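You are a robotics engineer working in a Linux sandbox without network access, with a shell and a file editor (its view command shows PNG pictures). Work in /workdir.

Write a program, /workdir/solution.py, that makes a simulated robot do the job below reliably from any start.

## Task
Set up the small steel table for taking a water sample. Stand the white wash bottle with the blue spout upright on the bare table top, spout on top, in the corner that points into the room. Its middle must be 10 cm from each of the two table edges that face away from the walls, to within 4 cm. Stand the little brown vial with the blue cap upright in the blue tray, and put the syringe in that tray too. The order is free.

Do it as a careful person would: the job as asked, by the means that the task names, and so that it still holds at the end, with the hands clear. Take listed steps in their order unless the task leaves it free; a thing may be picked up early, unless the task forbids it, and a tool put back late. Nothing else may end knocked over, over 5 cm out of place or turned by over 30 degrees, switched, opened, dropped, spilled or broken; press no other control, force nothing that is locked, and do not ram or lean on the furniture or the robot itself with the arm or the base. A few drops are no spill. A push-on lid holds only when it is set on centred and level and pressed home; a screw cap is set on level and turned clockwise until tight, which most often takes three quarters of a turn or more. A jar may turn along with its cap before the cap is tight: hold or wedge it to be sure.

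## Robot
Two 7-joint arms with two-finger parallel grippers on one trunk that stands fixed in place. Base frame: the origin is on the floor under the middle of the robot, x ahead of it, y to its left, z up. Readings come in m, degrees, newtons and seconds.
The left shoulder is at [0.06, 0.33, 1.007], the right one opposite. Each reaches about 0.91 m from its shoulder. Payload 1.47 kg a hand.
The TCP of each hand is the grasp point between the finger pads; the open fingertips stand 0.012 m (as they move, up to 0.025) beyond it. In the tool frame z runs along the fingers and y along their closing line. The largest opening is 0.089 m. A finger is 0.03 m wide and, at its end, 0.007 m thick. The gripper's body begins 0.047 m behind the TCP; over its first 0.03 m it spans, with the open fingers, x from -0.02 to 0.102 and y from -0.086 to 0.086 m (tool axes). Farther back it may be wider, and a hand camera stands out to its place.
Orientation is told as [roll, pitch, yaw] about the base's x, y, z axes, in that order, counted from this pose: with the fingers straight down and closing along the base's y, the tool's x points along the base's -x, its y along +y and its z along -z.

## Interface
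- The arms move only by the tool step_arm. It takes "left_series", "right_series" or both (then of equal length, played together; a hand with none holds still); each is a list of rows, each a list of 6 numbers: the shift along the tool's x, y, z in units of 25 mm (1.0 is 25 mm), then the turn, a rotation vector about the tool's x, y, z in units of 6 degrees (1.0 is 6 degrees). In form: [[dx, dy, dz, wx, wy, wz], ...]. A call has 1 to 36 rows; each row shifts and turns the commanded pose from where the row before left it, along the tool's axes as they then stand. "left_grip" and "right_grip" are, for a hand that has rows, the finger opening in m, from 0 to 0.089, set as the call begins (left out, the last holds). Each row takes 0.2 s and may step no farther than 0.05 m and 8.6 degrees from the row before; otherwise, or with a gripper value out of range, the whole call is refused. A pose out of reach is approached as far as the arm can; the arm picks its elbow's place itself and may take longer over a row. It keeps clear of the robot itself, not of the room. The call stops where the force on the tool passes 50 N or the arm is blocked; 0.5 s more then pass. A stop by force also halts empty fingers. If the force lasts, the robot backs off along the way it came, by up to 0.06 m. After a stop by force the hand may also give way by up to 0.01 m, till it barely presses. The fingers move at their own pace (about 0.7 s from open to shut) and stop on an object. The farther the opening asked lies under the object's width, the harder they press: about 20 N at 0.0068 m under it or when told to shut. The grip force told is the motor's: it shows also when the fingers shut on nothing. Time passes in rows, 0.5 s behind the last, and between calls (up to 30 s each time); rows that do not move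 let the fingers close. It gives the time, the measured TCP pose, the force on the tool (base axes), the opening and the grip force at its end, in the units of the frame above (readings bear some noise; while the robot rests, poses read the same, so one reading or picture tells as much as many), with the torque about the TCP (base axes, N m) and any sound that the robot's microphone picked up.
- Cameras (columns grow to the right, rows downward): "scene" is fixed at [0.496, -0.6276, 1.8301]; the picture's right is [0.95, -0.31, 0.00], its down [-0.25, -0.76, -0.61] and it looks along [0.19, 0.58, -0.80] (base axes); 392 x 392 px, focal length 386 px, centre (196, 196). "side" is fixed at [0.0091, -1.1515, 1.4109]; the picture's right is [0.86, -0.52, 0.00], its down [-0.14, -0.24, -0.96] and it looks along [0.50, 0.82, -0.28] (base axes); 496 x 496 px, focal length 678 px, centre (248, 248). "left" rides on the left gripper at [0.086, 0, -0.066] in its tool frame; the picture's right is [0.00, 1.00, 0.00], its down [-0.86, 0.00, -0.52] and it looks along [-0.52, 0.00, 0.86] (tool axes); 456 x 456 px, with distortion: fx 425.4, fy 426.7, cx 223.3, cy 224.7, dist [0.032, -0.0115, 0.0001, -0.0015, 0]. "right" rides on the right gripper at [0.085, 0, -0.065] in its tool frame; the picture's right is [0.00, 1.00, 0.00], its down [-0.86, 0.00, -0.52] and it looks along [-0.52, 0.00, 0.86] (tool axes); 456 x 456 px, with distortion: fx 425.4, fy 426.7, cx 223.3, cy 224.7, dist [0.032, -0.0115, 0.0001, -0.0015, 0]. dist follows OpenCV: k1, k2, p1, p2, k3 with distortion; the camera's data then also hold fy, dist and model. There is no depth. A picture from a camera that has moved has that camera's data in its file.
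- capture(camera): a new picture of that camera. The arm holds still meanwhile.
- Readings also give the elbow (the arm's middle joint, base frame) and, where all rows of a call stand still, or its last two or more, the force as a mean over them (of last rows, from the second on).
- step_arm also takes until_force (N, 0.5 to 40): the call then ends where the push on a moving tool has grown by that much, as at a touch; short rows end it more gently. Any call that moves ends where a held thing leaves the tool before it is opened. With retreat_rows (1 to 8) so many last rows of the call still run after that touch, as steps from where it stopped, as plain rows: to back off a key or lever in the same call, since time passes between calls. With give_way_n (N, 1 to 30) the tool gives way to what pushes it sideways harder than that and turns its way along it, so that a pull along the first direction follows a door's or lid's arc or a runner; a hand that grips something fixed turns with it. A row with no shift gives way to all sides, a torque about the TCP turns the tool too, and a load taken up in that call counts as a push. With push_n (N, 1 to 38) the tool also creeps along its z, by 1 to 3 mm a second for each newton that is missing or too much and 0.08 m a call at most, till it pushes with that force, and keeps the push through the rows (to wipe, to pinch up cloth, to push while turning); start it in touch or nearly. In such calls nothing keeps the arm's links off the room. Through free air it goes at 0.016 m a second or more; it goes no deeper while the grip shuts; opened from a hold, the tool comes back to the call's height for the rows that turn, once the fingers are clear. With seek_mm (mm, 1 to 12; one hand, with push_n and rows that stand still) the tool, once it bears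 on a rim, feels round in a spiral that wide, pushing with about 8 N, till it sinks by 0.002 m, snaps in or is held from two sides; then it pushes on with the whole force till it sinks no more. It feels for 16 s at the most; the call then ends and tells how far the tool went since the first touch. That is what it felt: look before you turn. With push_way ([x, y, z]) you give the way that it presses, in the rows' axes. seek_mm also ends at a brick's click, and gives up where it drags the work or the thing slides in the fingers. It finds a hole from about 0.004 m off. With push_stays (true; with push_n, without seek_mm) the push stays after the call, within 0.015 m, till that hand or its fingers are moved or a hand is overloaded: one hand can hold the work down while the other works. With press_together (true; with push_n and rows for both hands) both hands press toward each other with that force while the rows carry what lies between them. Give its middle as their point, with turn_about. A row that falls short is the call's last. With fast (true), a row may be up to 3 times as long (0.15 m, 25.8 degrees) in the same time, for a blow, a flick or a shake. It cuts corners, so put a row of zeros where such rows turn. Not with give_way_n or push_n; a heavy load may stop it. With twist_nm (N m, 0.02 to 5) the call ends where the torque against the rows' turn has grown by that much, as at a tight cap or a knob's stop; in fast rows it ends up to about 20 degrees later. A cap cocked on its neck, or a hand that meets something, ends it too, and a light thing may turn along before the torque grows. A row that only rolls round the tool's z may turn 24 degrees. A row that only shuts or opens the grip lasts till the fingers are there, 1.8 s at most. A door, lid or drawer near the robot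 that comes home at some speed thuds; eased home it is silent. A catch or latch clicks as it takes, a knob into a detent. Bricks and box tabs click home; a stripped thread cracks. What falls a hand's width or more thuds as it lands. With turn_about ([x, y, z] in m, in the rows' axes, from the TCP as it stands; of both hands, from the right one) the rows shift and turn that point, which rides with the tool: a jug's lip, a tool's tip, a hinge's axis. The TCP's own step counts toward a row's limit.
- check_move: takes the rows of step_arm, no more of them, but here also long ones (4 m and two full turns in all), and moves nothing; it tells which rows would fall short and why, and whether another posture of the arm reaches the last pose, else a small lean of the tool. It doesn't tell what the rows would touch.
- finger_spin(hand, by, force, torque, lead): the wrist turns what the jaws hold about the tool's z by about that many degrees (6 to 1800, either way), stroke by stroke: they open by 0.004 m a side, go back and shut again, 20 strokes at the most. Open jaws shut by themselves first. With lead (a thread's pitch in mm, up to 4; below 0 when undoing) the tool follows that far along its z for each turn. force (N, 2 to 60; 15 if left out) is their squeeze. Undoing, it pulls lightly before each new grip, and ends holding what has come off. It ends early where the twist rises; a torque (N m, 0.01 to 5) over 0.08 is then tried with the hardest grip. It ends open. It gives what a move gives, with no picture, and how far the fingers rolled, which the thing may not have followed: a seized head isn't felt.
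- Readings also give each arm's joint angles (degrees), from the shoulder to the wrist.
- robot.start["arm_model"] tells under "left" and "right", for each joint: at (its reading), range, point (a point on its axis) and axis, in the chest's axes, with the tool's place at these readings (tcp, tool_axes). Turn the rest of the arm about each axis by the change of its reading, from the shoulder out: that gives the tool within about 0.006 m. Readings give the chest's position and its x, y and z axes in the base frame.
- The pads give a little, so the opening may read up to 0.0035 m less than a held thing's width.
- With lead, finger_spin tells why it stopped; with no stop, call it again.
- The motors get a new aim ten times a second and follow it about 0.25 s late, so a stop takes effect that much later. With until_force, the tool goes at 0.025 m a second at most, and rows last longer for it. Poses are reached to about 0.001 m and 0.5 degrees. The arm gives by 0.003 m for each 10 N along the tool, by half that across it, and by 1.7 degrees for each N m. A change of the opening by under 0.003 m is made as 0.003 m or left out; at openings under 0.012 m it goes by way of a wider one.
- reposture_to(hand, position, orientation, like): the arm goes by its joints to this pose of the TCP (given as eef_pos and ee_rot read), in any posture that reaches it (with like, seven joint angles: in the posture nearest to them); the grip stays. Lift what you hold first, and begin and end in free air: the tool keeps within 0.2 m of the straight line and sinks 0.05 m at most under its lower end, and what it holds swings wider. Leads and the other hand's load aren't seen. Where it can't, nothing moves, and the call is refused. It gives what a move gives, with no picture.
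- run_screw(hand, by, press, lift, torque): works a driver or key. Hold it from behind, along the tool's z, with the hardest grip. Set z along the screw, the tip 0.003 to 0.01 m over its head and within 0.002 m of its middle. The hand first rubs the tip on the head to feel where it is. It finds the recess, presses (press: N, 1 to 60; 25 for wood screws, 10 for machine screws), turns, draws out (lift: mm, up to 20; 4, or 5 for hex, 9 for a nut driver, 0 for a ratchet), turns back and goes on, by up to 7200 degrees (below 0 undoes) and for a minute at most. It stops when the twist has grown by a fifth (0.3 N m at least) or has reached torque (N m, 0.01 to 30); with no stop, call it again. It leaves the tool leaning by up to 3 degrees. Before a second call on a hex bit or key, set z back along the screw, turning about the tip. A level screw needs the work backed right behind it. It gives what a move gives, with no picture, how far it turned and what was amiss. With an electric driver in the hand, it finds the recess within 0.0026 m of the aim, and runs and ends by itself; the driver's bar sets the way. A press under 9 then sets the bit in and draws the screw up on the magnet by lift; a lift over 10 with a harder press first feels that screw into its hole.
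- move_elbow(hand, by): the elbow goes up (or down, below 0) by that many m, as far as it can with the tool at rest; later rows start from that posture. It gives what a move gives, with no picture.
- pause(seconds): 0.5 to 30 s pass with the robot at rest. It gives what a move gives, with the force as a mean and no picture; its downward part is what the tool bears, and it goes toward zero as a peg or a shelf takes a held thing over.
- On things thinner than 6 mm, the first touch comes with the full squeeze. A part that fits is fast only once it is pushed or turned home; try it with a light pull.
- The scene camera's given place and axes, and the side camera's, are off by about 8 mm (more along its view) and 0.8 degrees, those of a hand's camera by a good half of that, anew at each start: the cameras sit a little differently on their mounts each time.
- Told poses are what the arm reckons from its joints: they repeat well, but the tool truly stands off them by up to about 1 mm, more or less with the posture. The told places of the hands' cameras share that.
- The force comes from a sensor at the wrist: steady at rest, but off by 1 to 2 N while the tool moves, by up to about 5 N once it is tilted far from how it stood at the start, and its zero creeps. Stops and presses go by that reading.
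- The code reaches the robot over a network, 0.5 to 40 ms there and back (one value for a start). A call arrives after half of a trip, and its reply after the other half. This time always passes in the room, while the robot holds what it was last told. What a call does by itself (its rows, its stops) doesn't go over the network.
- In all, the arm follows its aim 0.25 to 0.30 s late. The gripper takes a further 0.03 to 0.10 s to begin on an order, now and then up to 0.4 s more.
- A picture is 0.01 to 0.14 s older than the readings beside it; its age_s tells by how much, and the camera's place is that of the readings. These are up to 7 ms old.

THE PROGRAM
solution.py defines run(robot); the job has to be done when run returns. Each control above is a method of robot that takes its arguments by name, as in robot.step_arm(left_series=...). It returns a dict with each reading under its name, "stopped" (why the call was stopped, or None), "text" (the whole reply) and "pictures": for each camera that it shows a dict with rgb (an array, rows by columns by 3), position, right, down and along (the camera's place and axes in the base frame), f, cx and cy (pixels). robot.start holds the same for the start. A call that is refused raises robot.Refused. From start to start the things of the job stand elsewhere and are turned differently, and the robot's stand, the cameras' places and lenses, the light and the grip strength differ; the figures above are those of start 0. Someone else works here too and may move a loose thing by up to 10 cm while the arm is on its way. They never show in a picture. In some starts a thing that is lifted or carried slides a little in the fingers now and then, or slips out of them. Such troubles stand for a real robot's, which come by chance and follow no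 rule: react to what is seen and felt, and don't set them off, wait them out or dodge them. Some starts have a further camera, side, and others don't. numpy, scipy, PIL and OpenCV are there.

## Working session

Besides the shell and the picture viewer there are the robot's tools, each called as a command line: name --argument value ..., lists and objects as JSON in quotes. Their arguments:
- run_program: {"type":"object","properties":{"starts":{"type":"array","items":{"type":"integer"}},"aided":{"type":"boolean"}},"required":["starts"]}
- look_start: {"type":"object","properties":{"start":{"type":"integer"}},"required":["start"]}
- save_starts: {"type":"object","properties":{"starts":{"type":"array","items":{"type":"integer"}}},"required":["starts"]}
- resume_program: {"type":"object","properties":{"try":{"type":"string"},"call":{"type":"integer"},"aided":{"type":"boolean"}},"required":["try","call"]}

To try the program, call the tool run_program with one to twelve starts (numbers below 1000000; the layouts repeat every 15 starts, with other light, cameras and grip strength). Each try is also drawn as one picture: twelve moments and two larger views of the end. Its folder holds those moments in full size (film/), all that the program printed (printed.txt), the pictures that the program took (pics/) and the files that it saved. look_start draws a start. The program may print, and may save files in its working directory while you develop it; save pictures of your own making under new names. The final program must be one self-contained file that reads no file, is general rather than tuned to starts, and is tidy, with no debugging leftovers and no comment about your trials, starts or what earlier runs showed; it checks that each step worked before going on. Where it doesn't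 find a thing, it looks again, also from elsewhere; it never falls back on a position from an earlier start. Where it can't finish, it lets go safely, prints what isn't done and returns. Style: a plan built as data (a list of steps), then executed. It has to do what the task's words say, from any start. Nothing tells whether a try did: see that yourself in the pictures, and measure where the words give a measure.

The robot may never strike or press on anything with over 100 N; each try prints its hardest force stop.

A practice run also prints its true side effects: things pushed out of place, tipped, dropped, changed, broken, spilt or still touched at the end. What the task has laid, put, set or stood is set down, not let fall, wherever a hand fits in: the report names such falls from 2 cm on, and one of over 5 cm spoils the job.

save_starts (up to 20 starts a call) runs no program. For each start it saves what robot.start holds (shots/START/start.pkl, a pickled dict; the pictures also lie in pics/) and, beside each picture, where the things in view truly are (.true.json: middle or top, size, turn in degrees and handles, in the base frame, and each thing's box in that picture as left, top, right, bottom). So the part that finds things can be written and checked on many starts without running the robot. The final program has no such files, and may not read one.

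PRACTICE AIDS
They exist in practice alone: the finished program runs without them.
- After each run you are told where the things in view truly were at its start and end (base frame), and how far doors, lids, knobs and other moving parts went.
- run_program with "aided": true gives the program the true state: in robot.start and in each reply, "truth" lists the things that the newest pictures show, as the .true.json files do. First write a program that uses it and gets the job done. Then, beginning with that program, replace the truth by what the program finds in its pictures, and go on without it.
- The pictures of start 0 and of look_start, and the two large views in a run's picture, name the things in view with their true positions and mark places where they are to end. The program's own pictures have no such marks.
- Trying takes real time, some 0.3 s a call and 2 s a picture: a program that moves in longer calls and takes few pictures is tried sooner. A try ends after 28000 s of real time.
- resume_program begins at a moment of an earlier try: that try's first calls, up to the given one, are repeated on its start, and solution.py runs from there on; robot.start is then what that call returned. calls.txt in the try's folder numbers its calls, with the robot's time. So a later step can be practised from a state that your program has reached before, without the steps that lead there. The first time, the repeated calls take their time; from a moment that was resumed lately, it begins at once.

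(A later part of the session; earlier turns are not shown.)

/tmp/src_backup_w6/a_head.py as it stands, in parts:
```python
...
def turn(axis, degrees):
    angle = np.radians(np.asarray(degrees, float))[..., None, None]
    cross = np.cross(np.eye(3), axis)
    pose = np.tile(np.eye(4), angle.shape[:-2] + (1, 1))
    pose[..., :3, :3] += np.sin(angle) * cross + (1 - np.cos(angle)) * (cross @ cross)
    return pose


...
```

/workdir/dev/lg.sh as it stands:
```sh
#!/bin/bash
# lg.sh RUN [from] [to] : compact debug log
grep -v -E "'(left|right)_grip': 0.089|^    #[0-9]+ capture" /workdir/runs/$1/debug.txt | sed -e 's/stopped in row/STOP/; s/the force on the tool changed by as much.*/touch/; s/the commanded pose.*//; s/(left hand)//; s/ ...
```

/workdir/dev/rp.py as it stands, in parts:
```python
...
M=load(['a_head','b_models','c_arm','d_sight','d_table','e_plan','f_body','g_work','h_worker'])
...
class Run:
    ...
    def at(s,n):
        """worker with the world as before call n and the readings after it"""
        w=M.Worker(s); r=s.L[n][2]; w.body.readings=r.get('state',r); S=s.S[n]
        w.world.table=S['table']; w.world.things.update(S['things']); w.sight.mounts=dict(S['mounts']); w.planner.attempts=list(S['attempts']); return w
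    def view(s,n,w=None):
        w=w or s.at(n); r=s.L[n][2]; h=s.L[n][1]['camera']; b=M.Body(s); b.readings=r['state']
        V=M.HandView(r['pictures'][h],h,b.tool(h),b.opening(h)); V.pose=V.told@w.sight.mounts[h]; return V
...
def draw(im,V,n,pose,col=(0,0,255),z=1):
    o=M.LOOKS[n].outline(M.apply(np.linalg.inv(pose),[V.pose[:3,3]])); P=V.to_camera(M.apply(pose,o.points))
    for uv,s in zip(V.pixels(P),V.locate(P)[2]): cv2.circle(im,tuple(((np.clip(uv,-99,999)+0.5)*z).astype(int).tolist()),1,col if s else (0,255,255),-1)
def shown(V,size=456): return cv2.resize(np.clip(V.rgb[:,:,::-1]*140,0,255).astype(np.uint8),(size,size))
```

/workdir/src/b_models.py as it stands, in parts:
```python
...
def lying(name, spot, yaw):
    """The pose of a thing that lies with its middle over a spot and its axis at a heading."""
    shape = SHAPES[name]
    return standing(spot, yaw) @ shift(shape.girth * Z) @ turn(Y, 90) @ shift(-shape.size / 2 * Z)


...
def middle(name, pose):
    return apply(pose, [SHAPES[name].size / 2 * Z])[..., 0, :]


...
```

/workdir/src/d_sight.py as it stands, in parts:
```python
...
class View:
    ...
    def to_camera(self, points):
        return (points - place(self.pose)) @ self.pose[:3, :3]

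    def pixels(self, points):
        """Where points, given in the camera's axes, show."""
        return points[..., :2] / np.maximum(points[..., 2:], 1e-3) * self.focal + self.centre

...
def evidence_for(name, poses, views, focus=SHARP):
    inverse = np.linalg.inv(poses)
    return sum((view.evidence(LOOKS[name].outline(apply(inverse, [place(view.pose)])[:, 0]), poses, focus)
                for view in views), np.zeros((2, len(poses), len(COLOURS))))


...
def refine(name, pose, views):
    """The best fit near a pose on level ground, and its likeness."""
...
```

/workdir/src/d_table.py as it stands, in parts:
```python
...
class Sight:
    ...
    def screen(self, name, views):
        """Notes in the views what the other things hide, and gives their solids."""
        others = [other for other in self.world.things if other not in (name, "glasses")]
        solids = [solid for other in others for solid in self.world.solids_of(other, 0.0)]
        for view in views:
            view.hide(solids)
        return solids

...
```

run_program --starts '[120,121,122,123,124,125,126,127,128,129,130,131]' --aided false

```text
start 120: the program ran to its end; ended at 1092 s after 632 calls; force stops 0; side effects: none; picture: runs/022_start120/film.png
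truly, at the start (base frame, m): sample vial middle [0.616, -0.151, 0.88], turned 45.0 degrees; blue parts tray top [0.816, -0.033, 0.854], turned 48.0 degrees; filter syringe middle [0.575, 0.06, 0.861], turned 74.0 degrees; wash bottle middle [0.645, -0.225, 0.965], turned -37.0 degrees; service table top [0.785, -0.064, 0.85], turned 135.0 degrees; water polisher feed valve middle [0.341, 0.44, 0.951], turned to 90.0 degrees (shut 0.0, open 90.0)
truly, at the end (base frame, m): sample vial middle [0.807, -0.05, 0.884], turned 75.0 degrees; blue parts tray top [0.816, -0.033, 0.854], turned 48.0 degrees; filter syringe middle [0.743, -0.076, 0.865], turned 44.0 degrees; wash bottle middle [0.486, -0.015, 0.965], turned -31.0 degrees; service table top [0.785, -0.064, 0.85], turned 135.0 degrees; water polisher power switch middle [0.346, 0.473, 1.06], turned to 90.0 degrees (shut 0.0, open 90.0); water polisher feed valve middle [0.341, 0.44, 0.951], turned to 90.0 degrees (shut 0.0, open 90.0)
truly, parts that move: water polisher feed valve turns from 0 (shut) to 90 (open) degrees: 90 at the start, 90 to 90 on the way, 90 at the end; water polisher power switch turns from 0 (shut) to 90 (open) degrees: 90 at the start, 90 to 90 on the way, 90 at the end
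sr Trying anew: the right hand didn't get there: stopped in row 8 (right hand): the held thing left the tool; the commanded pose is now the measured one.
vl Trying anew: the vial can't be taken and carried like that.
bl Trying anew: the left hand didn't get there: stopped in row 6 (left hand): the held thing left the tool; the commanded pose is now the measured one.
vr br Trying anew: the bottle slipped out.
br Trying anew: the bottle slid down in the fingers.
br Trying anew: the bottle slid down in the fingers.
bl Not done: the syringe isn't in the tray.
real 2539

start 121: the program ran to its end; ended at 461 s after 248 calls; force stops 0; side effects: none; picture: runs/022_start121/film.png
truly, at the start (base frame, m): sample vial middle [0.525, 0.15, 0.88], turned 27.0 degrees; blue parts tray top [0.894, 0.118, 0.854], turned 32.0 degrees; filter syringe middle [0.735, 0.286, 0.861], turned 142.0 degrees; wash bottle middle [0.867, -0.333, 0.965], turned 102.0 degrees; service table top [0.785, 0.007, 0.85], turned 135.0 degrees; water polisher flush button middle [0.433, 0.462, 1.06], slid to -0.0 (shut 0.0, open 0.003); water polisher power switch middle [0.346, 0.544, 1.06], turned to 90.0 degrees (shut 0.0, open 90.0); water polisher feed valve middle [0.341, 0.51, 0.951], turned to 90.0 degrees (shut 0.0, open 90.0)
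truly, at the end (base frame, m): sample vial middle [0.8, 0.121, 0.884], turned 116.0 degrees; blue parts tray top [0.894, 0.118, 0.854], turned 32.0 degrees; filter syringe middle [0.889, 0.092, 0.865], turned 164.0 degrees; wash bottle middle [0.481, 0.06, 0.965], turned 148.0 degrees; service table top [0.785, 0.007, 0.85], turned 135.0 degrees; water polisher flush button middle [0.433, 0.462, 1.06], slid to -0.0 (shut 0.0, open 0.003); water polisher power switch middle [0.346, 0.544, 1.06], turned to 90.0 degrees (shut 0.0, open 90.0); water polisher feed valve middle [0.341, 0.51, 0.951], turned to 90.0 degrees (shut 0.0, open 90.0)
truly, parts that move: water polisher flush button slides from 0 (shut) to 3 (open) mm: -0 at the start, -0 to -0 on the way, -0 at the end; water polisher power switch turns from 0 (shut) to 90 (open) degrees: 90 at the start, 90 to 90 on the way, 90 at the end; water polisher feed valve turns from 0 (shut) to 90 (open) degrees: 90 at the start, 90 to 90 on the way, 90 at the end
br sl sl Trying anew: the fingers didn't close on the syringe.
sl Trying anew: the syringe isn't where it should be.
sl vl The table is set up.
real 1417

start 122: the program ran to its end; ended at 343 s after 189 calls; force stops 0; side effects: none; picture: runs/022_start122/film.png
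truly, at the start (base frame, m): sample vial middle [0.49, -0.105, 0.88], turned 97.0 degrees; blue parts tray top [0.788, 0.009, 0.854], turned 23.0 degrees; filter syringe middle [0.627, 0.159, 0.861], turned 57.0 degrees; wash bottle middle [0.7, -0.23, 0.965], turned -42.0 degrees; service table top [0.75, -0.028, 0.85], turned 135.0 degrees; water polisher flush button middle [0.398, 0.426, 1.06], slid to -0.0 (shut 0.0, open 0.003); water polisher power switch middle [0.31, 0.509, 1.06], turned to 90.0 degrees (shut 0.0, open 90.0); water polisher feed valve middle [0.305, 0.475, 0.951], turned to 90.0 degrees (shut 0.0, open 90.0)
truly, at the end (base frame, m): sample vial middle [0.723, 0.017, 0.884], turned 97.0 degrees; blue parts tray top [0.788, 0.009, 0.854], turned 23.0 degrees; filter syringe middle [0.754, -0.007, 0.865], turned 30.0 degrees; wash bottle middle [0.453, 0.022, 0.965], turned 3.0 degrees; service table top [0.75, -0.028, 0.85], turned 135.0 degrees; water polisher flush button middle [0.398, 0.426, 1.06], slid to -0.0 (shut 0.0, open 0.003); water polisher power switch middle [0.31, 0.509, 1.06], turned to 90.0 degrees (shut 0.0, open 90.0); water polisher feed valve middle [0.305, 0.475, 0.951], turned to 90.0 degrees (shut 0.0, open 90.0)
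truly, parts that move: water polisher flush button slides from 0 (shut) to 3 (open) mm: -0 at the start, -0 to -0 on the way, -0 at the end; water polisher power switch turns from 0 (shut) to 90 (open) degrees: 90 at the start, 90 to 90 on the way, 90 at the end; water polisher feed valve turns from 0 (shut) to 90 (open) degrees: 90 at the start, 90 to 90 on the way, 90 at the end
sr vl br Trying anew: the bottle slid down in the fingers.
br The table is set up.
real 1048

start 123: the program ran to its end; ended at 244 s after 140 calls; force stops 0; side effects: none; picture: runs/022_start123/film.png
truly, at the start (base frame, m): sample vial middle [0.705, -0.166, 0.88], turned 151.0 degrees; blue parts tray top [0.817, 0.099, 0.854], turned -37.0 degrees; filter syringe middle [0.464, -0.05, 0.861], turned -60.0 degrees; wash bottle middle [0.632, -0.251, 0.965], turned 167.0 degrees; service table top [0.75, -0.028, 0.85], turned 135.0 degrees; water polisher flush button middle [0.398, 0.426, 1.06], slid to -0.0 (shut 0.0, open 0.003); water polisher power switch middle [0.31, 0.509, 1.06], turned to 90.0 degrees (shut 0.0, open 90.0); water polisher feed valve middle [0.305, 0.475, 0.951], turned to 90.0 degrees (shut 0.0, open 90.0)
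truly, at the end (base frame, m): sample vial middle [0.851, 0.074, 0.884], turned -179.0 degrees; blue parts tray top [0.817, 0.099, 0.854], turned -37.0 degrees; filter syringe middle [0.787, 0.121, 0.865], turned 15.0 degrees; wash bottle middle [0.446, 0.018, 0.965], turned -157.0 degrees; service table top [0.75, -0.028, 0.85], turned 135.0 degrees; water polisher flush button middle [0.398, 0.426, 1.06], slid to -0.0 (shut 0.0, open 0.003); water polisher power switch middle [0.31, 0.509, 1.06], turned to 90.0 degrees (shut 0.0, open 90.0); water polisher feed valve middle [0.305, 0.475, 0.951], turned to 90.0 degrees (shut 0.0, open 90.0)
truly, parts that move: water polisher flush button slides from 0 (shut) to 3 (open) mm: -0 at the start, -0 to -0 on the way, -0 at the end; water polisher power switch turns from 0 (shut) to 90 (open) degrees: 90 at the start, 90 to 90 on the way, 90 at the end; water polisher feed valve turns from 0 (shut) to 90 (open) degrees: 90 at the start, 90 to 90 on the way, 90 at the end
sl vl br The table is set up.
real 810

start 124: the program ran to its end; ended at 472 s after 261 calls; force stops 0; side effects: none; picture: runs/022_start124/film.png
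truly, at the start (base frame, m): sample vial middle [0.504, 0.063, 0.88], turned 113.0 degrees; blue parts tray top [0.811, 0.036, 0.854], turned 45.0 degrees; filter syringe middle [0.545, -0.025, 0.861], turned 50.0 degrees; wash bottle middle [0.831, -0.396, 0.965], turned -60.0 degrees; service table top [0.75, -0.099, 0.85], turned 135.0 degrees; water polisher flush button middle [0.398, 0.355, 1.06], slid to -0.0 (shut 0.0, open 0.003); water polisher power switch middle [0.31, 0.438, 1.06], turned to 90.0 degrees (shut 0.0, open 90.0); water polisher feed valve middle [0.305, 0.404, 0.951], turned to 90.0 degrees (shut 0.0, open 90.0)
truly, at the end (base frame, m): sample vial middle [0.725, -0.023, 0.884], turned 108.0 degrees; blue parts tray top [0.811, 0.036, 0.854], turned 45.0 degrees; filter syringe middle [0.821, 0.025, 0.865], turned 15.0 degrees; wash bottle middle [0.452, -0.051, 0.965], turned -45.0 degrees; service table top [0.75, -0.099, 0.85], turned 135.0 degrees; water polisher flush button middle [0.398, 0.355, 1.06], slid to -0.0 (shut 0.0, open 0.003); water polisher power switch middle [0.31, 0.438, 1.06], turned to 90.0 degrees (shut 0.0, open 90.0); water polisher feed valve middle [0.305, 0.404, 0.951], turned to 90.0 degrees (shut 0.0, open 90.0)
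truly, parts that move: water polisher flush button slides from 0 (shut) to 3 (open) mm: -0 at the start, -0 to -0 on the way, -0 at the end; water polisher power switch turns from 0 (shut) to 90 (open) degrees: 90 at the start, 90 to 90 on the way, 90 at the end; water polisher feed valve turns from 0 (shut) to 90 (open) degrees: 90 at the start, 90 to 90 on the way, 90 at the end
sr Trying anew: the right hand didn't get there: stopped in row 7 (right hand): the held thing left the tool; the commanded pose is now the measured one.
sr vr br Trying anew: the bottle slid down in the fingers.
br The table is set up.
real 1320

start 125: the program ran to its end; ended at 348 s after 187 calls; force stops 0; side effects: none; picture: runs/022_start125/film.png
truly, at the start (base frame, m): sample vial middle [0.606, 0.054, 0.88], turned -56.0 degrees; blue parts tray top [0.846, 0.151, 0.854], turned 58.0 degrees; filter syringe middle [0.672, 0.291, 0.861], turned -63.0 degrees; wash bottle middle [0.839, -0.339, 0.965], turned -106.0 degrees; service table top [0.785, 0.007, 0.85], turned 135.0 degrees; water polisher flush button middle [0.433, 0.462, 1.06], slid to -0.0 (shut 0.0, open 0.003); water polisher power switch middle [0.346, 0.544, 1.06], turned to 90.0 degrees (shut 0.0, open 90.0); water polisher feed valve middle [0.341, 0.51, 0.951], turned to 90.0 degrees (shut 0.0, open 90.0)
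truly, at the end (base frame, m): sample vial middle [0.844, 0.175, 0.884], turned -86.0 degrees; blue parts tray top [0.846, 0.151, 0.854], turned 58.0 degrees; filter syringe middle [0.841, 0.106, 0.865], turned -165.0 degrees; wash bottle middle [0.486, 0.051, 0.965], turned -60.0 degrees; service table top [0.785, 0.007, 0.85], turned 135.0 degrees; water polisher flush button middle [0.433, 0.462, 1.06], slid to -0.0 (shut 0.0, open 0.003); water polisher power switch middle [0.346, 0.544, 1.06], turned to 90.0 degrees (shut 0.0, open 90.0); water polisher feed valve middle [0.341, 0.51, 0.951], turned to 90.0 degrees (shut 0.0, open 90.0)
truly, parts that move: water polisher flush button slides from 0 (shut) to 3 (open) mm: -0 at the start, -0 to -0 on the way, -0 at the end; water polisher power switch turns from 0 (shut) to 90 (open) degrees: 90 at the start, 90 to 90 on the way, 90 at the end; water polisher feed valve turns from 0 (shut) to 90 (open) degrees: 90 at the start, 90 to 90 on the way, 90 at the end
sl vl Trying anew: the vial isn't where it should be.
vl br The table is set up.
real 1050

start 126: the program ran to its end; ended at 339 s after 190 calls; force stops 0; side effects: none; picture: runs/022_start126/film.png
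truly, at the start (base frame, m): sample vial middle [0.494, 0.146, 0.88], turned 31.0 degrees; blue parts tray top [0.793, 0.028, 0.854], turned -37.0 degrees; filter syringe middle [0.528, 0.078, 0.861], turned -160.0 degrees; wash bottle middle [0.803, -0.296, 0.965], turned -21.0 degrees; service table top [0.75, -0.028, 0.85], turned 135.0 degrees; water polisher power switch middle [0.31, 0.509, 1.06], turned to 90.0 degrees (shut 0.0, open 90.0); water polisher feed valve middle [0.305, 0.475, 0.951], turned to 90.0 degrees (shut 0.0, open 90.0)
truly, at the end (base frame, m): sample vial middle [0.758, 0.014, 0.884], turned 34.0 degrees; blue parts tray top [0.793, 0.028, 0.854], turned -37.0 degrees; filter syringe middle [0.774, 0.068, 0.865], turned 0.0 degrees; wash bottle middle [0.464, 0.037, 0.965], turned 27.0 degrees; service table top [0.75, -0.028, 0.85], turned 135.0 degrees; water polisher power switch middle [0.31, 0.509, 1.06], turned to 90.0 degrees (shut 0.0, open 90.0); water polisher feed valve middle [0.305, 0.475, 0.951], turned to 90.0 degrees (shut 0.0, open 90.0)
truly, parts that move: water polisher power switch turns from 0 (shut) to 90 (open) degrees: 90 at the start, 90 to 90 on the way, 90 at the end; water polisher feed valve turns from 0 (shut) to 90 (open) degrees: 90 at the start, 90 to 90 on the way, 90 at the end
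sl vr br Trying anew: the bottle slid down in the fingers.
br The table is set up.
real 1009

start 127: the program ran to its end; ended at 395 s after 214 calls; force stops 0; side effects: wash bottle tipped; wash bottle on the floor; wash bottle was dropped, not set down; picture: runs/022_start127/film.png
truly, at the start (base frame, m): sample vial middle [0.553, -0.191, 0.88], turned -94.0 degrees; blue parts tray top [0.669, -0.02, 0.854], turned -137.0 degrees; filter syringe middle [0.551, 0.179, 0.861], turned 122.0 degrees; wash bottle middle [0.841, -0.172, 0.965], turned -84.0 degrees; service table top [0.75, -0.028, 0.85], turned 135.0 degrees; water polisher flush button middle [0.398, 0.426, 1.06], slid to -0.0 (shut 0.0, open 0.003); water polisher power switch middle [0.31, 0.509, 1.06], turned to 90.0 degrees (shut 0.0, open 90.0)
truly, at the end (base frame, m): sample vial middle [0.719, 0.025, 0.884], turned -90.0 degrees; blue parts tray top [0.669, -0.02, 0.854], turned -137.0 degrees; filter syringe middle [0.644, -0.042, 0.865], turned 150.0 degrees; wash bottle middle [0.61, -0.538, 0.035], turned -172.0 degrees; service table top [0.75, -0.028, 0.85], turned 135.0 degrees; water polisher flush button middle [0.398, 0.426, 1.06], slid to -0.0 (shut 0.0, open 0.003); water polisher power switch middle [0.31, 0.509, 1.06], turned to 90.0 degrees (shut 0.0, open 90.0); water polisher feed valve middle [0.305, 0.475, 0.951], turned to 90.0 degrees (shut 0.0, open 90.0)
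truly, parts that move: water polisher flush button slides from 0 (shut) to 3 (open) mm: -0 at the start, -0 to -0 on the way, -0 at the end; water polisher power switch turns from 0 (shut) to 90 (open) degrees: 90 at the start, 90 to 90 on the way, 90 at the end; water polisher feed valve turns from 0 (shut) to 90 (open) degrees: 90 at the start, 90 to 90 on the way, 90 at the end
sl vr br Trying anew: a move was refused: it found no way there; nothing moved.
br Trying anew: the right hand didn't get there: stopped in row 8 (right hand): the held thing left the tool; the commanded pose is now the measured one.
Not done: the wash bottle doesn't stand in the free corner.
real 1164

start 128: the program ran to its end; ended at 471 s after 265 calls; force stops 0; side effects: none; picture: runs/022_start128/film.png
truly, at the start (base frame, m): sample vial middle [0.552, -0.139, 0.88], turned -139.0 degrees; blue parts tray top [0.817, 0.076, 0.854], turned 42.0 degrees; filter syringe middle [0.436, -0.089, 0.861], turned 167.0 degrees; wash bottle middle [0.845, -0.431, 0.965], turned 137.0 degrees; service table top [0.75, -0.099, 0.85], turned 135.0 degrees; water polisher flush button middle [0.398, 0.355, 1.06], slid to -0.0 (shut 0.0, open 0.003); water polisher power switch middle [0.31, 0.438, 1.06], turned to 90.0 degrees (shut 0.0, open 90.0); water polisher feed valve middle [0.305, 0.404, 0.951], turned to 90.0 degrees (shut 0.0, open 90.0)
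truly, at the end (base frame, m): sample vial middle [0.857, 0.089, 0.884], turned -19.0 degrees; blue parts tray top [0.817, 0.076, 0.854], turned 42.0 degrees; filter syringe middle [0.773, 0.037, 0.865], turned -150.0 degrees; wash bottle middle [0.442, -0.047, 0.965], turned 165.0 degrees; service table top [0.75, -0.099, 0.85], turned 135.0 degrees; water polisher flush button middle [0.398, 0.355, 1.06], slid to -0.0 (shut 0.0, open 0.003); water polisher power switch middle [0.31, 0.438, 1.06], turned to 90.0 degrees (shut 0.0, open 90.0); water polisher feed valve middle [0.305, 0.404, 0.951], turned to 90.0 degrees (shut 0.0, open 90.0)
truly, parts that move: water polisher flush button slides from 0 (shut) to 3 (open) mm: -0 at the start, -0 to -0 on the way, -0 at the end; water polisher power switch turns from 0 (shut) to 90 (open) degrees: 90 at the start, 90 to 90 on the way, 90 at the end; water polisher feed valve turns from 0 (shut) to 90 (open) degrees: 90 at the start, 90 to 90 on the way, 90 at the end
sl Trying anew: the syringe didn't come down as it should.
br Trying anew: the bottle slid down in the fingers.
br sr vl The table is set up.
real 1333

start 129: the program ran to its end; ended at 302 s after 155 calls; force stops 0; side effects: none; picture: runs/022_start129/film.png
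truly, at the start (base frame, m): sample vial middle [0.347, -0.256, 0.88], turned 80.0 degrees; blue parts tray top [0.555, -0.486, 0.854], turned 99.0 degrees; filter syringe middle [0.75, -0.277, 0.861], turned 130.0 degrees; wash bottle middle [0.27, -0.508, 0.965], turned 172.0 degrees; service table top [0.51, -0.55, 0.85], turned 90.0 degrees; water polisher flush button middle [0.583, 0.02, 1.06], slid to -0.0 (shut 0.0, open 0.003); water polisher power switch middle [0.579, 0.14, 1.06], turned to 90.0 degrees (shut 0.0, open 90.0); water polisher feed valve middle [0.552, 0.12, 0.951], turned to 90.0 degrees (shut 0.0, open 90.0); parts tray middle [0.555, -0.486, 0.885], turned 99.0 degrees
truly, at the end (base frame, m): sample vial middle [0.55, -0.553, 0.884], turned 33.0 degrees; blue parts tray top [0.555, -0.486, 0.854], turned 99.0 degrees; filter syringe middle [0.554, -0.471, 0.865], turned 165.0 degrees; wash bottle middle [0.327, -0.304, 0.965], turned -152.0 degrees; service table top [0.51, -0.55, 0.85], turned 90.0 degrees; water polisher door middle [0.583, 0.336, 1.062], turned to 0.0 degrees (shut 0.0, open 110.0); water polisher power switch middle [0.579, 0.14, 1.06], turned to 90.0 degrees (shut 0.0, open 90.0)
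truly, parts that move: water polisher flush button slides from 0 (shut) to 3 (open) mm: -0 at the start, -0 to -0 on the way, -0 at the end; water polisher power switch turns from 0 (shut) to 90 (open) degrees: 90 at the start, 90 to 90 on the way, 90 at the end; water polisher feed valve turns from 0 (shut) to 90 (open) degrees: 90 at the start, 90 to 90 on the way, 90 at the end; water polisher door turns from 0 (shut) to 110 (open) degrees: 0 at the start, 0 to 0 on the way, 0 at the end
sr vr bl The table is set up.
real 941

start 130: the program ran to its end; ended at 247 s after 135 calls; force stops 0; side effects: none; picture: runs/022_start130/film.png
truly, at the start (base frame, m): sample vial middle [0.621, -0.13, 0.88], turned -116.0 degrees; blue parts tray top [0.76, 0.142, 0.854], turned -178.0 degrees; filter syringe middle [0.495, 0.036, 0.861], turned -99.0 degrees; wash bottle middle [0.877, -0.226, 0.965], turned -56.0 degrees; service table top [0.75, -0.028, 0.85], turned 135.0 degrees; water polisher flush button middle [0.398, 0.426, 1.06], slid to -0.0 (shut 0.0, open 0.003); water polisher power switch middle [0.31, 0.509, 1.06], turned to 90.0 degrees (shut 0.0, open 90.0); water polisher feed valve middle [0.305, 0.475, 0.951], turned to 90.0 degrees (shut 0.0, open 90.0)
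truly, at the end (base frame, m): sample vial middle [0.823, 0.145, 0.884], turned -56.0 degrees; blue parts tray top [0.76, 0.142, 0.854], turned -178.0 degrees; filter syringe middle [0.723, 0.142, 0.865], turned 0.0 degrees; wash bottle middle [0.45, 0.021, 0.965], turned -14.0 degrees; service table top [0.75, -0.028, 0.85], turned 135.0 degrees; water polisher flush button middle [0.398, 0.426, 1.06], slid to -0.0 (shut 0.0, open 0.003); water polisher power switch middle [0.31, 0.509, 1.06], turned to 90.0 degrees (shut 0.0, open 90.0); water polisher feed valve middle [0.305, 0.475, 0.951], turned to 90.0 degrees (shut 0.0, open 90.0)
truly, parts that move: water polisher flush button slides from 0 (shut) to 3 (open) mm: -0 at the start, -0 to -0 on the way, -0 at the end; water polisher power switch turns from 0 (shut) to 90 (open) degrees: 90 at the start, 90 to 90 on the way, 90 at the end; water polisher feed valve turns from 0 (shut) to 90 (open) degrees: 90 at the start, 90 to 90 on the way, 90 at the end
sl vl br The table is set up.
real 835

start 131: the program ran to its end; ended at 270 s after 151 calls; force stops 0; side effects: none; picture: runs/022_start131/film.png
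truly, at the start (base frame, m): sample vial middle [0.469, 0.033, 0.88], turned -40.0 degrees; blue parts tray top [0.783, 0.127, 0.854], turned -152.0 degrees; filter syringe middle [0.669, 0.307, 0.861], turned -92.0 degrees; wash bottle middle [0.847, -0.359, 0.965], turned -111.0 degrees; service table top [0.75, -0.028, 0.85], turned 135.0 degrees; water polisher flush button middle [0.398, 0.426, 1.06], slid to -0.0 (shut 0.0, open 0.003); water polisher feed valve middle [0.305, 0.475, 0.951], turned to 90.0 degrees (shut 0.0, open 90.0)
truly, at the end (base frame, m): sample vial middle [0.778, 0.145, 0.884], turned 5.0 degrees; blue parts tray top [0.783, 0.127, 0.854], turned -152.0 degrees; filter syringe middle [0.729, 0.084, 0.865], turned 165.0 degrees; wash bottle middle [0.449, 0.02, 0.965], turned -75.0 degrees; service table top [0.75, -0.028, 0.85], turned 135.0 degrees; water polisher flush button middle [0.398, 0.426, 1.06], slid to -0.0 (shut 0.0, open 0.003); water polisher power switch middle [0.31, 0.509, 1.06], turned to 90.0 degrees (shut 0.0, open 90.0); water polisher feed valve middle [0.305, 0.475, 0.951], turned to 90.0 degrees (shut 0.0, open 90.0)
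truly, parts that move: water polisher flush button slides from 0 (shut) to 3 (open) mm: -0 at the start, -0 to -0 on the way, -0 at the end; water polisher feed valve turns from 0 (shut) to 90 (open) degrees: 90 at the start, 90 to 90 on the way, 90 at the end; water polisher power switch turns from 0 (shut) to 90 (open) degrees: 90 at the start, 90 to 90 on the way, 90 at the end
sl vl br The table is set up.
real 882
```

```bash
cd /workdir; dev/lg.sh 022_start127 | tail -60
```

```text
#49 t101.4 left {'until_force': 6.0} z 0.8786 w 0.0465 g 0.1 F [0.0, -0.1, 0.3]  
find syringe 1v 0.70 [0.55  0.178 0.861] lying 123
#51 t103.0 left {'left_grip': 0.012} z 0.8789 w 0.0158 g 17.1 F [0.2, 0.1, 0.4]  
#52 t105.4 left {} z 0.974 w 0.0155 g 17.3 F [0.3, 0.0, 0.3]  
#53 t107.9 left {} z 0.9752 w 0.0155 g 17.0 F [-0.1, 0.0, 0.2]  
#54 t110.5 left {} z 0.9748 w 0.0155 g 17.0 F [0.1, 0.2, 0.4]  
#56 t114.5 left {'until_force': 6.0} z 0.9084 w 0.0155 g 16.9 F [0.2, 0.2, 0.3]  
#57 t119.3 left {'until_force': 3.0} z 0.8836 w 0.0155 g 16.6 F [-0.2, 0.0, 0.9] STOP 22 : touch
touch 0.9 mm
#58 t120.5 left {'left_grip': 0.046} z 0.8836 w 0.0455 g 0.1 F [-0.3, -0.1, 0.4]  
find syringe 1v 0.63 [ 0.643 -0.043  0.865] lying 150
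TRANSFER vial right cost 0.1 tilt 20 at 0.052 op 0.057 el 0.0 to [0.717 0.025 0.884]
#65 t135.2 right {'right_grip': 0.056999999999999995} z 1.3072 w 0.0568 g 0.1 F [0.1, -0.2, 0.1]  
find vial 1v 0.78 [ 0.554 -0.189  0.88 ] up 0
find vial 1v 0.79 [ 0.554 -0.189  0.88 ] up 0
find vial 1v 0.70 [ 0.553 -0.19   0.88 ] up 0
#74 t146.3 right {'until_force': 6.0} z 0.9307 w 0.0568 g 0.0 F [0.2, -0.2, 0.7]  
find vial 1v 0.61 [ 0.552 -0.189  0.88 ] up 0
#76 t148.6 right {'until_force': 6.0} z 0.902 w 0.0568 g 0.1 F [0.3, 0.0, 0.6]  
find vial 1v 0.62 [ 0.552 -0.189  0.88 ] up 0
#78 t149.7 right {'right_grip': 0.023} z 0.902 w 0.0264 g 18.7 F [0.2, -0.1, 0.7]  
#79 t152.1 right {} z 1.0009 w 0.0264 g 19.1 F [0.2, -0.1, 0.2]  
#80 t154.4 right {} z 1.0002 w 0.0264 g 18.1 F [0.0, -0.2, 0.4]  
#81 t156.8 right {} z 0.9995 w 0.0264 g 18.5 F [0.2, -0.2, 0.1]  
#82 t159.0 right {} z 1.0008 w 0.0264 g 18.7 F [0.2, -0.1, 0.3]  
#84 t163.2 right {'until_force': 6.0} z 0.9304 w 0.0264 g 18.2 F [0.4, 0.0, 0.2]  
#85 t167.6 right {'until_force': 3.0} z 0.9092 w 0.0264 g 18.5 F [0.4, 0.0, 1.3] STOP 19 : touch
touch 3.6 mm
#86 t168.7 right {'right_grip': 0.056999999999999995} z 0.9091 w 0.0571 g 0.1 F [0.3, 0.0, 0.5]  
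find vial 1v 0.54 [0.718 0.026 0.884] up 0
TRANSFER bottle right cost 1.7 tilt 70 at 0.112 op 0.089 el 0.0 to [0.447 0.021 0.965]
!! move_thing a move was refused: it found no way there; nothing moved
SURVEY
table [ 0.7521 -0.0269  0.85  ] -44.7 6 views [ 0.1 -0.8 -2.1] [-4.8 -5.1  9.3]
find tray 6v 0.79 [ 0.674 -0.016  0.85 ] up 44
find bottle 6v 0.80 [ 0.844 -0.166  0.965] up -88
find glasses 6v 0.77 [ 0.978 -0.1    0.85 ] up -45
find syringe 6v 0.57 [ 0.646 -0.043  0.865] lying 150
find vial 6v 0.49 [0.718 0.026 0.884] up 0
find vial 8v 0.51 [0.718 0.026 0.884] up 0
TRANSFER bottle right cost 3.5 tilt 80 at 0.111 op 0.089 el -40.0 to [0.448 0.021 0.965]
find bottle 1v 0.74 [ 0.841 -0.166  0.965] up -83
find bottle 1v 0.81 [ 0.84  -0.166  0.965] up -82
find bottle 1v 0.78 [ 0.84  -0.165  0.965] up -87
#140 t260.6 right {'until_force': 6.0} z 0.9846 w 0.0888 g 0.0 F [1.0, -0.5, 1.2]  
find bottle 1v 0.91 [ 0.84  -0.166  0.965] up -121
#142 t263.1 right {'until_force': 6.0} z 0.9616 w 0.0888 g 0.0 F [0.5, -0.6, 1.7]  
find bottle 1v 0.89 [ 0.839 -0.166  0.965] up -122
#144 t264.5 right {'right_grip': 0.06649999999999999} z 0.9618 w 0.0703 g 13.5 F [0.0, -0.9, 1.6]  
#145 t266.6 right {} z 1.053 w 0.0663 g 0.0 F [1.2, -0.2, -1.4] STOP 8 : the held thing left the tool; 
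!! move_thing the right hand didn't get there: STOP 8 : the held thing left the tool; 
SURVEY
table [ 0.7516 -0.0269  0.85  ] -44.72 6 views [-0.3 -0.7 -2. ] [-4.8 -5.2  9. ]
find tray 6v 0.80 [ 0.673 -0.017  0.85 ] up 43
find bottle 6v 0.12 [ 0.839 -0.166  0.965] up -122
find glasses 6v 0.78 [ 0.977 -0.1    0.85 ] up -45
find syringe 6v 0.59 [ 0.645 -0.043  0.865] lying 151
find vial 6v 0.51 [0.718 0.027 0.884] up 0
find vial 8v 0.52 [0.719 0.026 0.884] up 0
find bottle 14v 0.13 [ 0.839 -0.166  0.965] up -122
```

View /workdir/runs/022_start127/film.png

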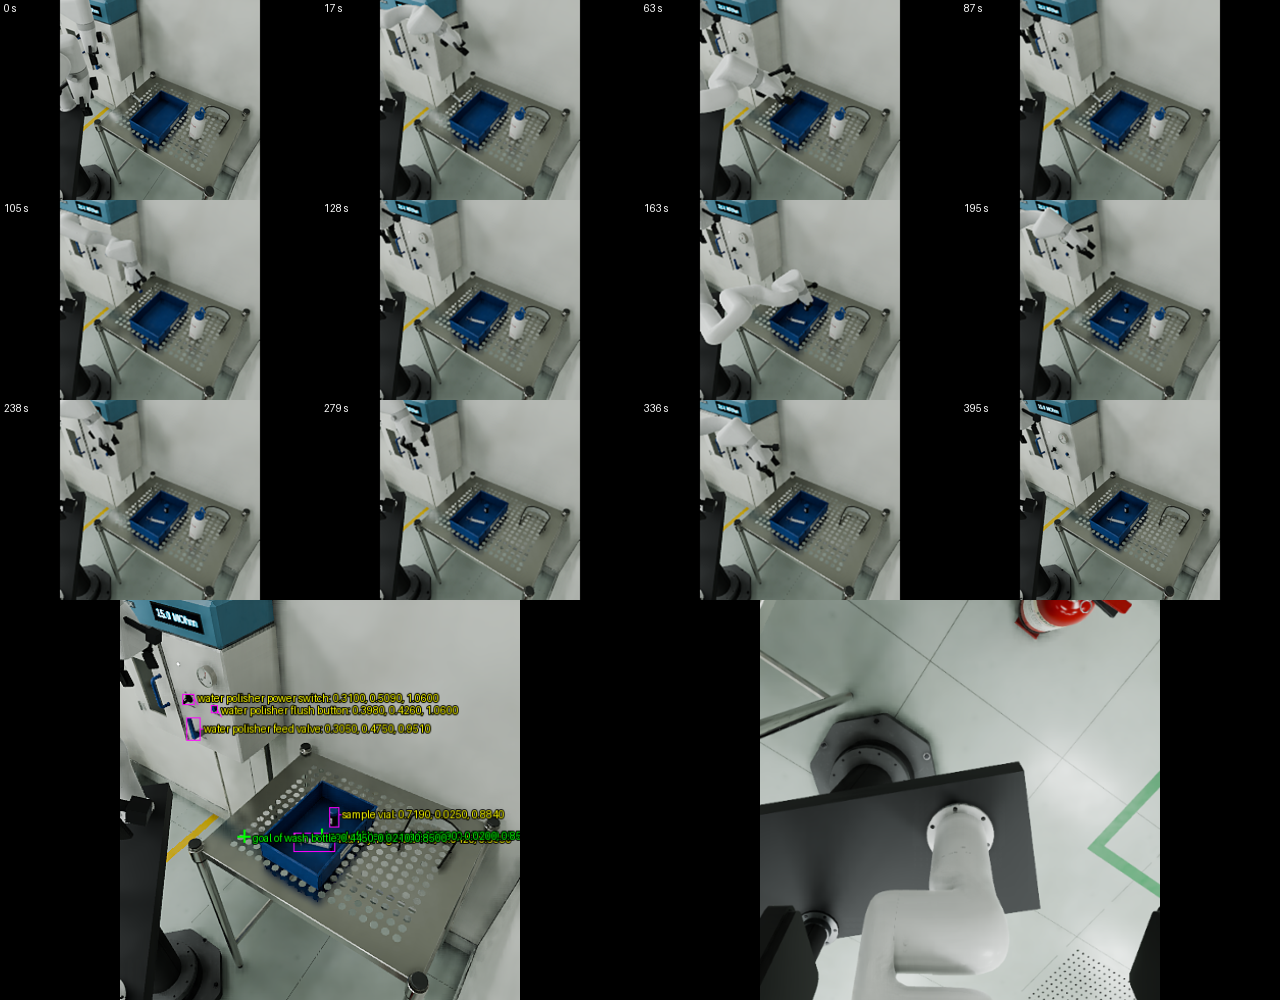

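```bash
cd /workdir; dev/lg.sh 022_start120 | grep -E "TRANSFER|SURVEY|!!|find (syringe|vial|bottle) [0-9][0-9]?v|touch" | grep -v -E "^#.*touch" | awk '{printf "%s\n",$0}' | cut -c1-120 | head -130
```

```text
SURVEY
find bottle 6v 0.67 [ 0.643 -0.223  0.965] up -35
find syringe 6v 0.69 [0.576 0.06  0.861] lying 75
find vial 6v 0.70 [ 0.616 -0.149  0.88 ] up 0
TRANSFER syringe right cost 1.1 tilt 20 at 0.033 op 0.046 el 0.0 to [ 0.791 -0.063  0.865]
find syringe 1v 0.79 [0.577 0.062 0.861] lying 75
find syringe 1v 0.76 [0.576 0.061 0.861] lying 74
find syringe 1v 0.70 [0.576 0.061 0.861] lying 74
find syringe 1v 0.70 [0.576 0.061 0.861] lying 75
find syringe 1v 0.62 [0.575 0.062 0.861] lying 72
!! move_thing the right hand didn't get there: STOP 8 : the held thing left the tool; 
SURVEY
find bottle 6v 0.71 [ 0.643 -0.222  0.965] up -167
find syringe 6v 0.37 [0.575 0.062 0.861] lying 72
find vial 6v 0.72 [ 0.617 -0.15   0.88 ] up 0
find syringe 12v 0.35 [0.575 0.062 0.861] lying 72
TRANSFER vial left cost 2.2 tilt 30 at 0.051 op 0.057 el 0.0 to [ 0.752 -0.055  0.884]
find vial 1v 0.75 [ 0.617 -0.151  0.88 ] up 0
find vial 1v 0.79 [ 0.616 -0.151  0.88 ] up 0
find vial 1v 0.79 [ 0.616 -0.151  0.88 ] up 0
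!! move_thing the vial can't be taken and carried like that
SURVEY
find bottle 6v 0.68 [ 0.643 -0.223  0.965] up -119
find syringe 6v 0.37
find vial 6v 0.72 [ 0.617 -0.15   0.88 ] up 0
find syringe 12v 0.35
TRANSFER bottle left cost 1.3 tilt 70 at 0.112 op 0.089 el 0.0 to [ 0.482 -0.013  0.965]
find bottle 1v 0.81 [ 0.641 -0.223  0.965] up -35
find bottle 1v 0.82 [ 0.642 -0.223  0.965] up -39
find bottle 1v 0.70 [ 0.64  -0.222  0.965] up -31
find bottle 1v 0.89 [ 0.641 -0.223  0.965] up -32
!! move_thing the left hand didn't get there: STOP 6 : the held thing left the tool; 
SURVEY
find bottle 6v 0.73 [ 0.644 -0.227  0.965] up -139
find syringe 6v 0.37
find vial 6v 0.70 [ 0.617 -0.15   0.88 ] up 0
find syringe 12v 0.35
TRANSFER vial right cost 2.1 tilt 30 at 0.051 op 0.057 el 0.0 to [ 0.804 -0.05   0.884]
find vial 1v 0.74 [ 0.615 -0.151  0.88 ] up 0
find vial 1v 0.79 [ 0.615 -0.151  0.88 ] up 0
find vial 1v 0.77 [ 0.615 -0.151  0.88 ] up 0
find vial 1v 0.79 [ 0.615 -0.15   0.88 ] up 0
find vial 1v 0.75 [ 0.617 -0.151  0.88 ] up 0
touch 0.5 mm
find vial 1v 0.61 [ 0.807 -0.051  0.884] up 30
TRANSFER bottle right cost 1.2 tilt 80 at 0.086 op 0.089 el 0.0 to [ 0.482 -0.013  0.965]
find bottle 1v 0.77 [ 0.642 -0.227  0.965] up -32
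find bottle 1v 0.74 [ 0.642 -0.226  0.965] up -33
find bottle 1v 0.83 [ 0.641 -0.226  0.965] up -30
find bottle 1v 0.67 [ 0.642 -0.226  0.965] up -33
find bottle 1v 0.74 [ 0.642 -0.226  0.965] up 174
!! move_thing the bottle slipped out
SURVEY
find bottle 6v 0.75 [ 0.644 -0.226  0.965] up -116
find syringe 6v 0.37
find vial 6v 0.55 [ 0.807 -0.05   0.884] up 30
find syringe 12v 0.33
TRANSFER bottle right cost 2.3 tilt 80 at 0.086 op 0.089 el 0.0 to [ 0.482 -0.014  0.965]
find bottle 1v 0.83 [ 0.642 -0.227  0.965] up -31
find bottle 1v 0.77 [ 0.642 -0.227  0.965] up -32
find bottle 1v 0.81 [ 0.641 -0.226  0.965] up 5
find bottle 1v 0.70 [ 0.644 -0.226  0.965] up -124
find bottle 1v 0.70 [ 0.642 -0.226  0.965] up -116
touch 27.1 mm
!! move_thing the bottle slid down in the fingers
SURVEY
find bottle 6v 0.76 [ 0.565 -0.124  0.965] up -19
find syringe 6v 0.36
find vial 6v 0.56 [ 0.807 -0.05   0.884] up 30
find syringe 12v 0.32
TRANSFER bottle right cost 1.4 tilt 70 at 0.112 op 0.089 el 0.0 to [ 0.482 -0.013  0.965]
find bottle 1v 0.67 [ 0.565 -0.123  0.965] up -38
find bottle 1v 0.74 [ 0.564 -0.124  0.965] up -22
find bottle 1v 0.64 [ 0.563 -0.124  0.965] up -117
find bottle 1v 0.76 [ 0.564 -0.124  0.965] up -114
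touch 25.6 mm
!! move_thing the bottle slid down in the fingers
SURVEY
find bottle 6v 0.74 [ 0.485 -0.012  0.965] up -10
find syringe 6v 0.38
find vial 6v 0.57 [ 0.807 -0.05   0.884] up 30
find syringe 12v 0.35
TRANSFER bottle left cost 1.3 tilt 80 at 0.086 op 0.089 el 0.0 to [ 0.482 -0.013  0.965]
find bottle 1v 0.89 [ 0.484 -0.013  0.965] up -25
find bottle 1v 0.80 [ 0.483 -0.013  0.965] up -26
find bottle 1v 0.81 [ 0.483 -0.012  0.965] up -129
find bottle 1v 0.63 [ 0.484 -0.012  0.965] up 94
find bottle 1v 0.65 [ 0.483 -0.012  0.965] up 94
touch -0.0 mm
find bottle 1v 0.81 [ 0.483 -0.014  0.965] up -133
SURVEY
find bottle 6v 0.75 [ 0.483 -0.013  0.965] up -29
find syringe 6v 0.32
find vial 6v 0.58 [ 0.807 -0.05   0.884] up 30
find syringe 12v 0.29
```

```bash
cd /workdir; cat dev/rp.py; cat dev/plantest.py
```

```text
"""replay helpers: state of a dev run at a call"""
from fake import *
import cv2
M=load(['a_head','b_models','c_arm','d_sight','d_table','e_plan','f_body','g_work','h_worker'])
np.set_printoptions(precision=3,suppress=True,linewidth=200)
class Run:
    def __init__(s,name):
        s.L=pickle.load(open(f'/workdir/runs/{name}/log.pkl','rb')); s.S=pickle.load(open(f'/workdir/runs/{name}/snaps.pkl','rb')); s.start=s.L[0][2]
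    def at(s,n):
        """worker with the world as before call n and the readings after it"""
        w=M.Worker(s); r=s.L[n][2]; w.body.readings=r.get('state',r); S=s.S[n]
        w.world.table=S['table']; w.world.things.update(S['things']); w.sight.mounts=dict(S['mounts']); w.planner.attempts=list(S['attempts']); return w
    def view(s,n,w=None):
        w=w or s.at(n); r=s.L[n][2]; h=s.L[n][1]['camera']; b=M.Body(s); b.readings=r['state']
        V=M.HandView(r['pictures'][h],h,b.tool(h),b.opening(h)); V.pose=V.told@w.sight.mounts[h]; return V
    def caps(s,lo=0,hi=9999): return [n for n,(k,_,_) in enumerate(s.L) if k=='capture' and lo<=n<=hi]
def draw(im,V,n,pose,col=(0,0,255),z=1):
    o=M.LOOKS[n].outline(M.apply(np.linalg.inv(pose),[V.pose[:3,3]])); P=V.to_camera(M.apply(pose,o.points))
    for uv,s in zip(V.pixels(P),V.locate(P)[2]): cv2.circle(im,tuple(((np.clip(uv,-99,999)+0.5)*z).astype(int).tolist()),1,col if s else (0,255,255),-1)
def shown(V,size=456): return cv2.resize(np.clip(V.rgb[:,:,::-1]*140,0,255).astype(np.uint8),(size,size))
from fake import *
M=load(['a_head','b_models','c_arm','e_plan','f_body','g_work'])
M.PLAN=[M.Step('syringe','tray',False,''),M.Step('vial','tray',True,''),M.Step('bottle','corner',True,'')]
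np.set_printoptions(precision=3,suppress=True,linewidth=200)
def solve(B,W,P,verbose=True):
    def rest(h):
        r=P.rest_route(h,W.obstacles())
        if r is None: print('  no rest',h); return
        B.move(h,r)
    for h in M.HANDS: rest(h)
    print('  rest',[B.tool(h)[:3,3] for h in M.HANDS])
    for n in range(7):
        todo=[s for s in M.PLAN if not M.is_done(W,s)]
        if not todo: return True
        t=time.time()
        T=M.next_transfer(P,todo)
        if T is None: print('   FAIL',[s.name for s in todo],round(time.time()-t,1)); return False
        H=T.hold; name=H.name; where=str(len(T.target.spots)); h=H.hand; g=W.things[name]@H.grasp; t=time.time()-t
        B.move(h,P.travel(h,M.backed_off(g),H.opening,W.obstacles(),H.elbow)[0]); B.move(h,[M.line(B.tool(h),g)]); q=B.joints(h)
        route=P.carry(H,B.tool(h),B.joints(h),T.goal)
        if not route: print('   carry failed'); B.move(h,[M.line(B.tool(h),M.backed_off(B.tool(h)))]); rest(h); continue
        B.move(h,route); q2=B.joints(h)
        W.things[name]=T.goal
        B.move(h,[M.line(B.tool(h),M.backed_off(B.tool(h)))])
        print(f'   {name:7} {where:6} {h[0]} c{T.cost:.1f} t{t:.0f} tilt {np.degrees(np.arccos(-g[2,2])):.0f} at {H.grasp[2,3]:.3f} op {H.opening:.3f} el {H.elbow:.0f} lift {route[0][-1][2,3]-g[2,3]:.3f}',*q.round().astype(int),'|',*q2.round().astype(int))
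        rest(h)
if __name__=='__main__':
  for s in map(int,sys.argv[1:]):
    R=Fake(M,s); B=M.Body(R); W=true_world(M,s); P=M.Planner(B,W); print('start',s,end='')
    solve(B,W,P)
```

```bash
cd /workdir/dev; cat > dbg.py <<'E'
from rp import *
R=Run('022_start120')
caps=R.caps(); print(caps[-16:])
ns=caps[-12:]
w=R.at(len(R.L)-1)
views=[R.view(n,w) for n in ns]
pose=M.lying('syringe',np.array([0.743,-0.076,0.854]),44)
w.sight.screen('syringe',views)
for sp in (0,45,90):
    p,f=M.refine('syringe',pose@M.turn(M.Z,sp),views[:6]); print(sp,f,M.middle('syringe',p))
p,f=M.refine('syringe',pose,views[:6])
ims=[]
for V in views:
    print(M.evidence_for('syringe',p[None],[V])[:,0,:2].round(1).tolist())
    c=V.pixels(V.to_camera(M.middle('syringe',p))).astype(int)
    im=shown(V); a=cv2.resize(im,None,fx=2,fy=2); draw(a,V,'syringe',p,z=2)
    a=cv2.copyMakeBorder(a,900,900,900,900,cv2.BORDER_CONSTANT); x,y=np.clip(c*2,-700,1600)+900
    ims.append(a[y-130:y+130,x-130:x+130])
cv2.imwrite('v.png',np.vstack([np.hstack(ims[i:i+4]) for i in (0,4,8)]))
E
OMP_NUM_THREADS=1 python3 dbg.py
```

```text
[556, 559, 561, 568, 578, 584, 587, 593, 595, 597, 600, 606, 612, 619, 626, 628]
0 0.5552025749702317 [ 0.745 -0.075  0.865]
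45 0.5300307102585228 [ 0.745 -0.074  0.865]
90 0.522376441879922 [ 0.745 -0.074  0.865]
[[56.1, 283.4], [11.8, 254.0]]
[[0.0, 247.9], [0.0, 138.0]]
[[52.2, 275.3], [11.6, 228.1]]
[[27.0, 283.4], [7.6, 218.5]]
[[0.0, 212.5], [0.0, 136.8]]
[[67.2, 313.2], [17.3, 247.7]]
[[0.0, 155.4], [0.0, 139.7]]
[[0.0, 4.6], [0.0, 0.0]]
[[0.0, 270.7], [0.0, 193.6]]
[[0.0, 144.4], [0.0, 33.0]]
[[0.0, 0.0], [0.0, 0.0]]
[[0.0, 0.0], [0.0, 0.0]]
```

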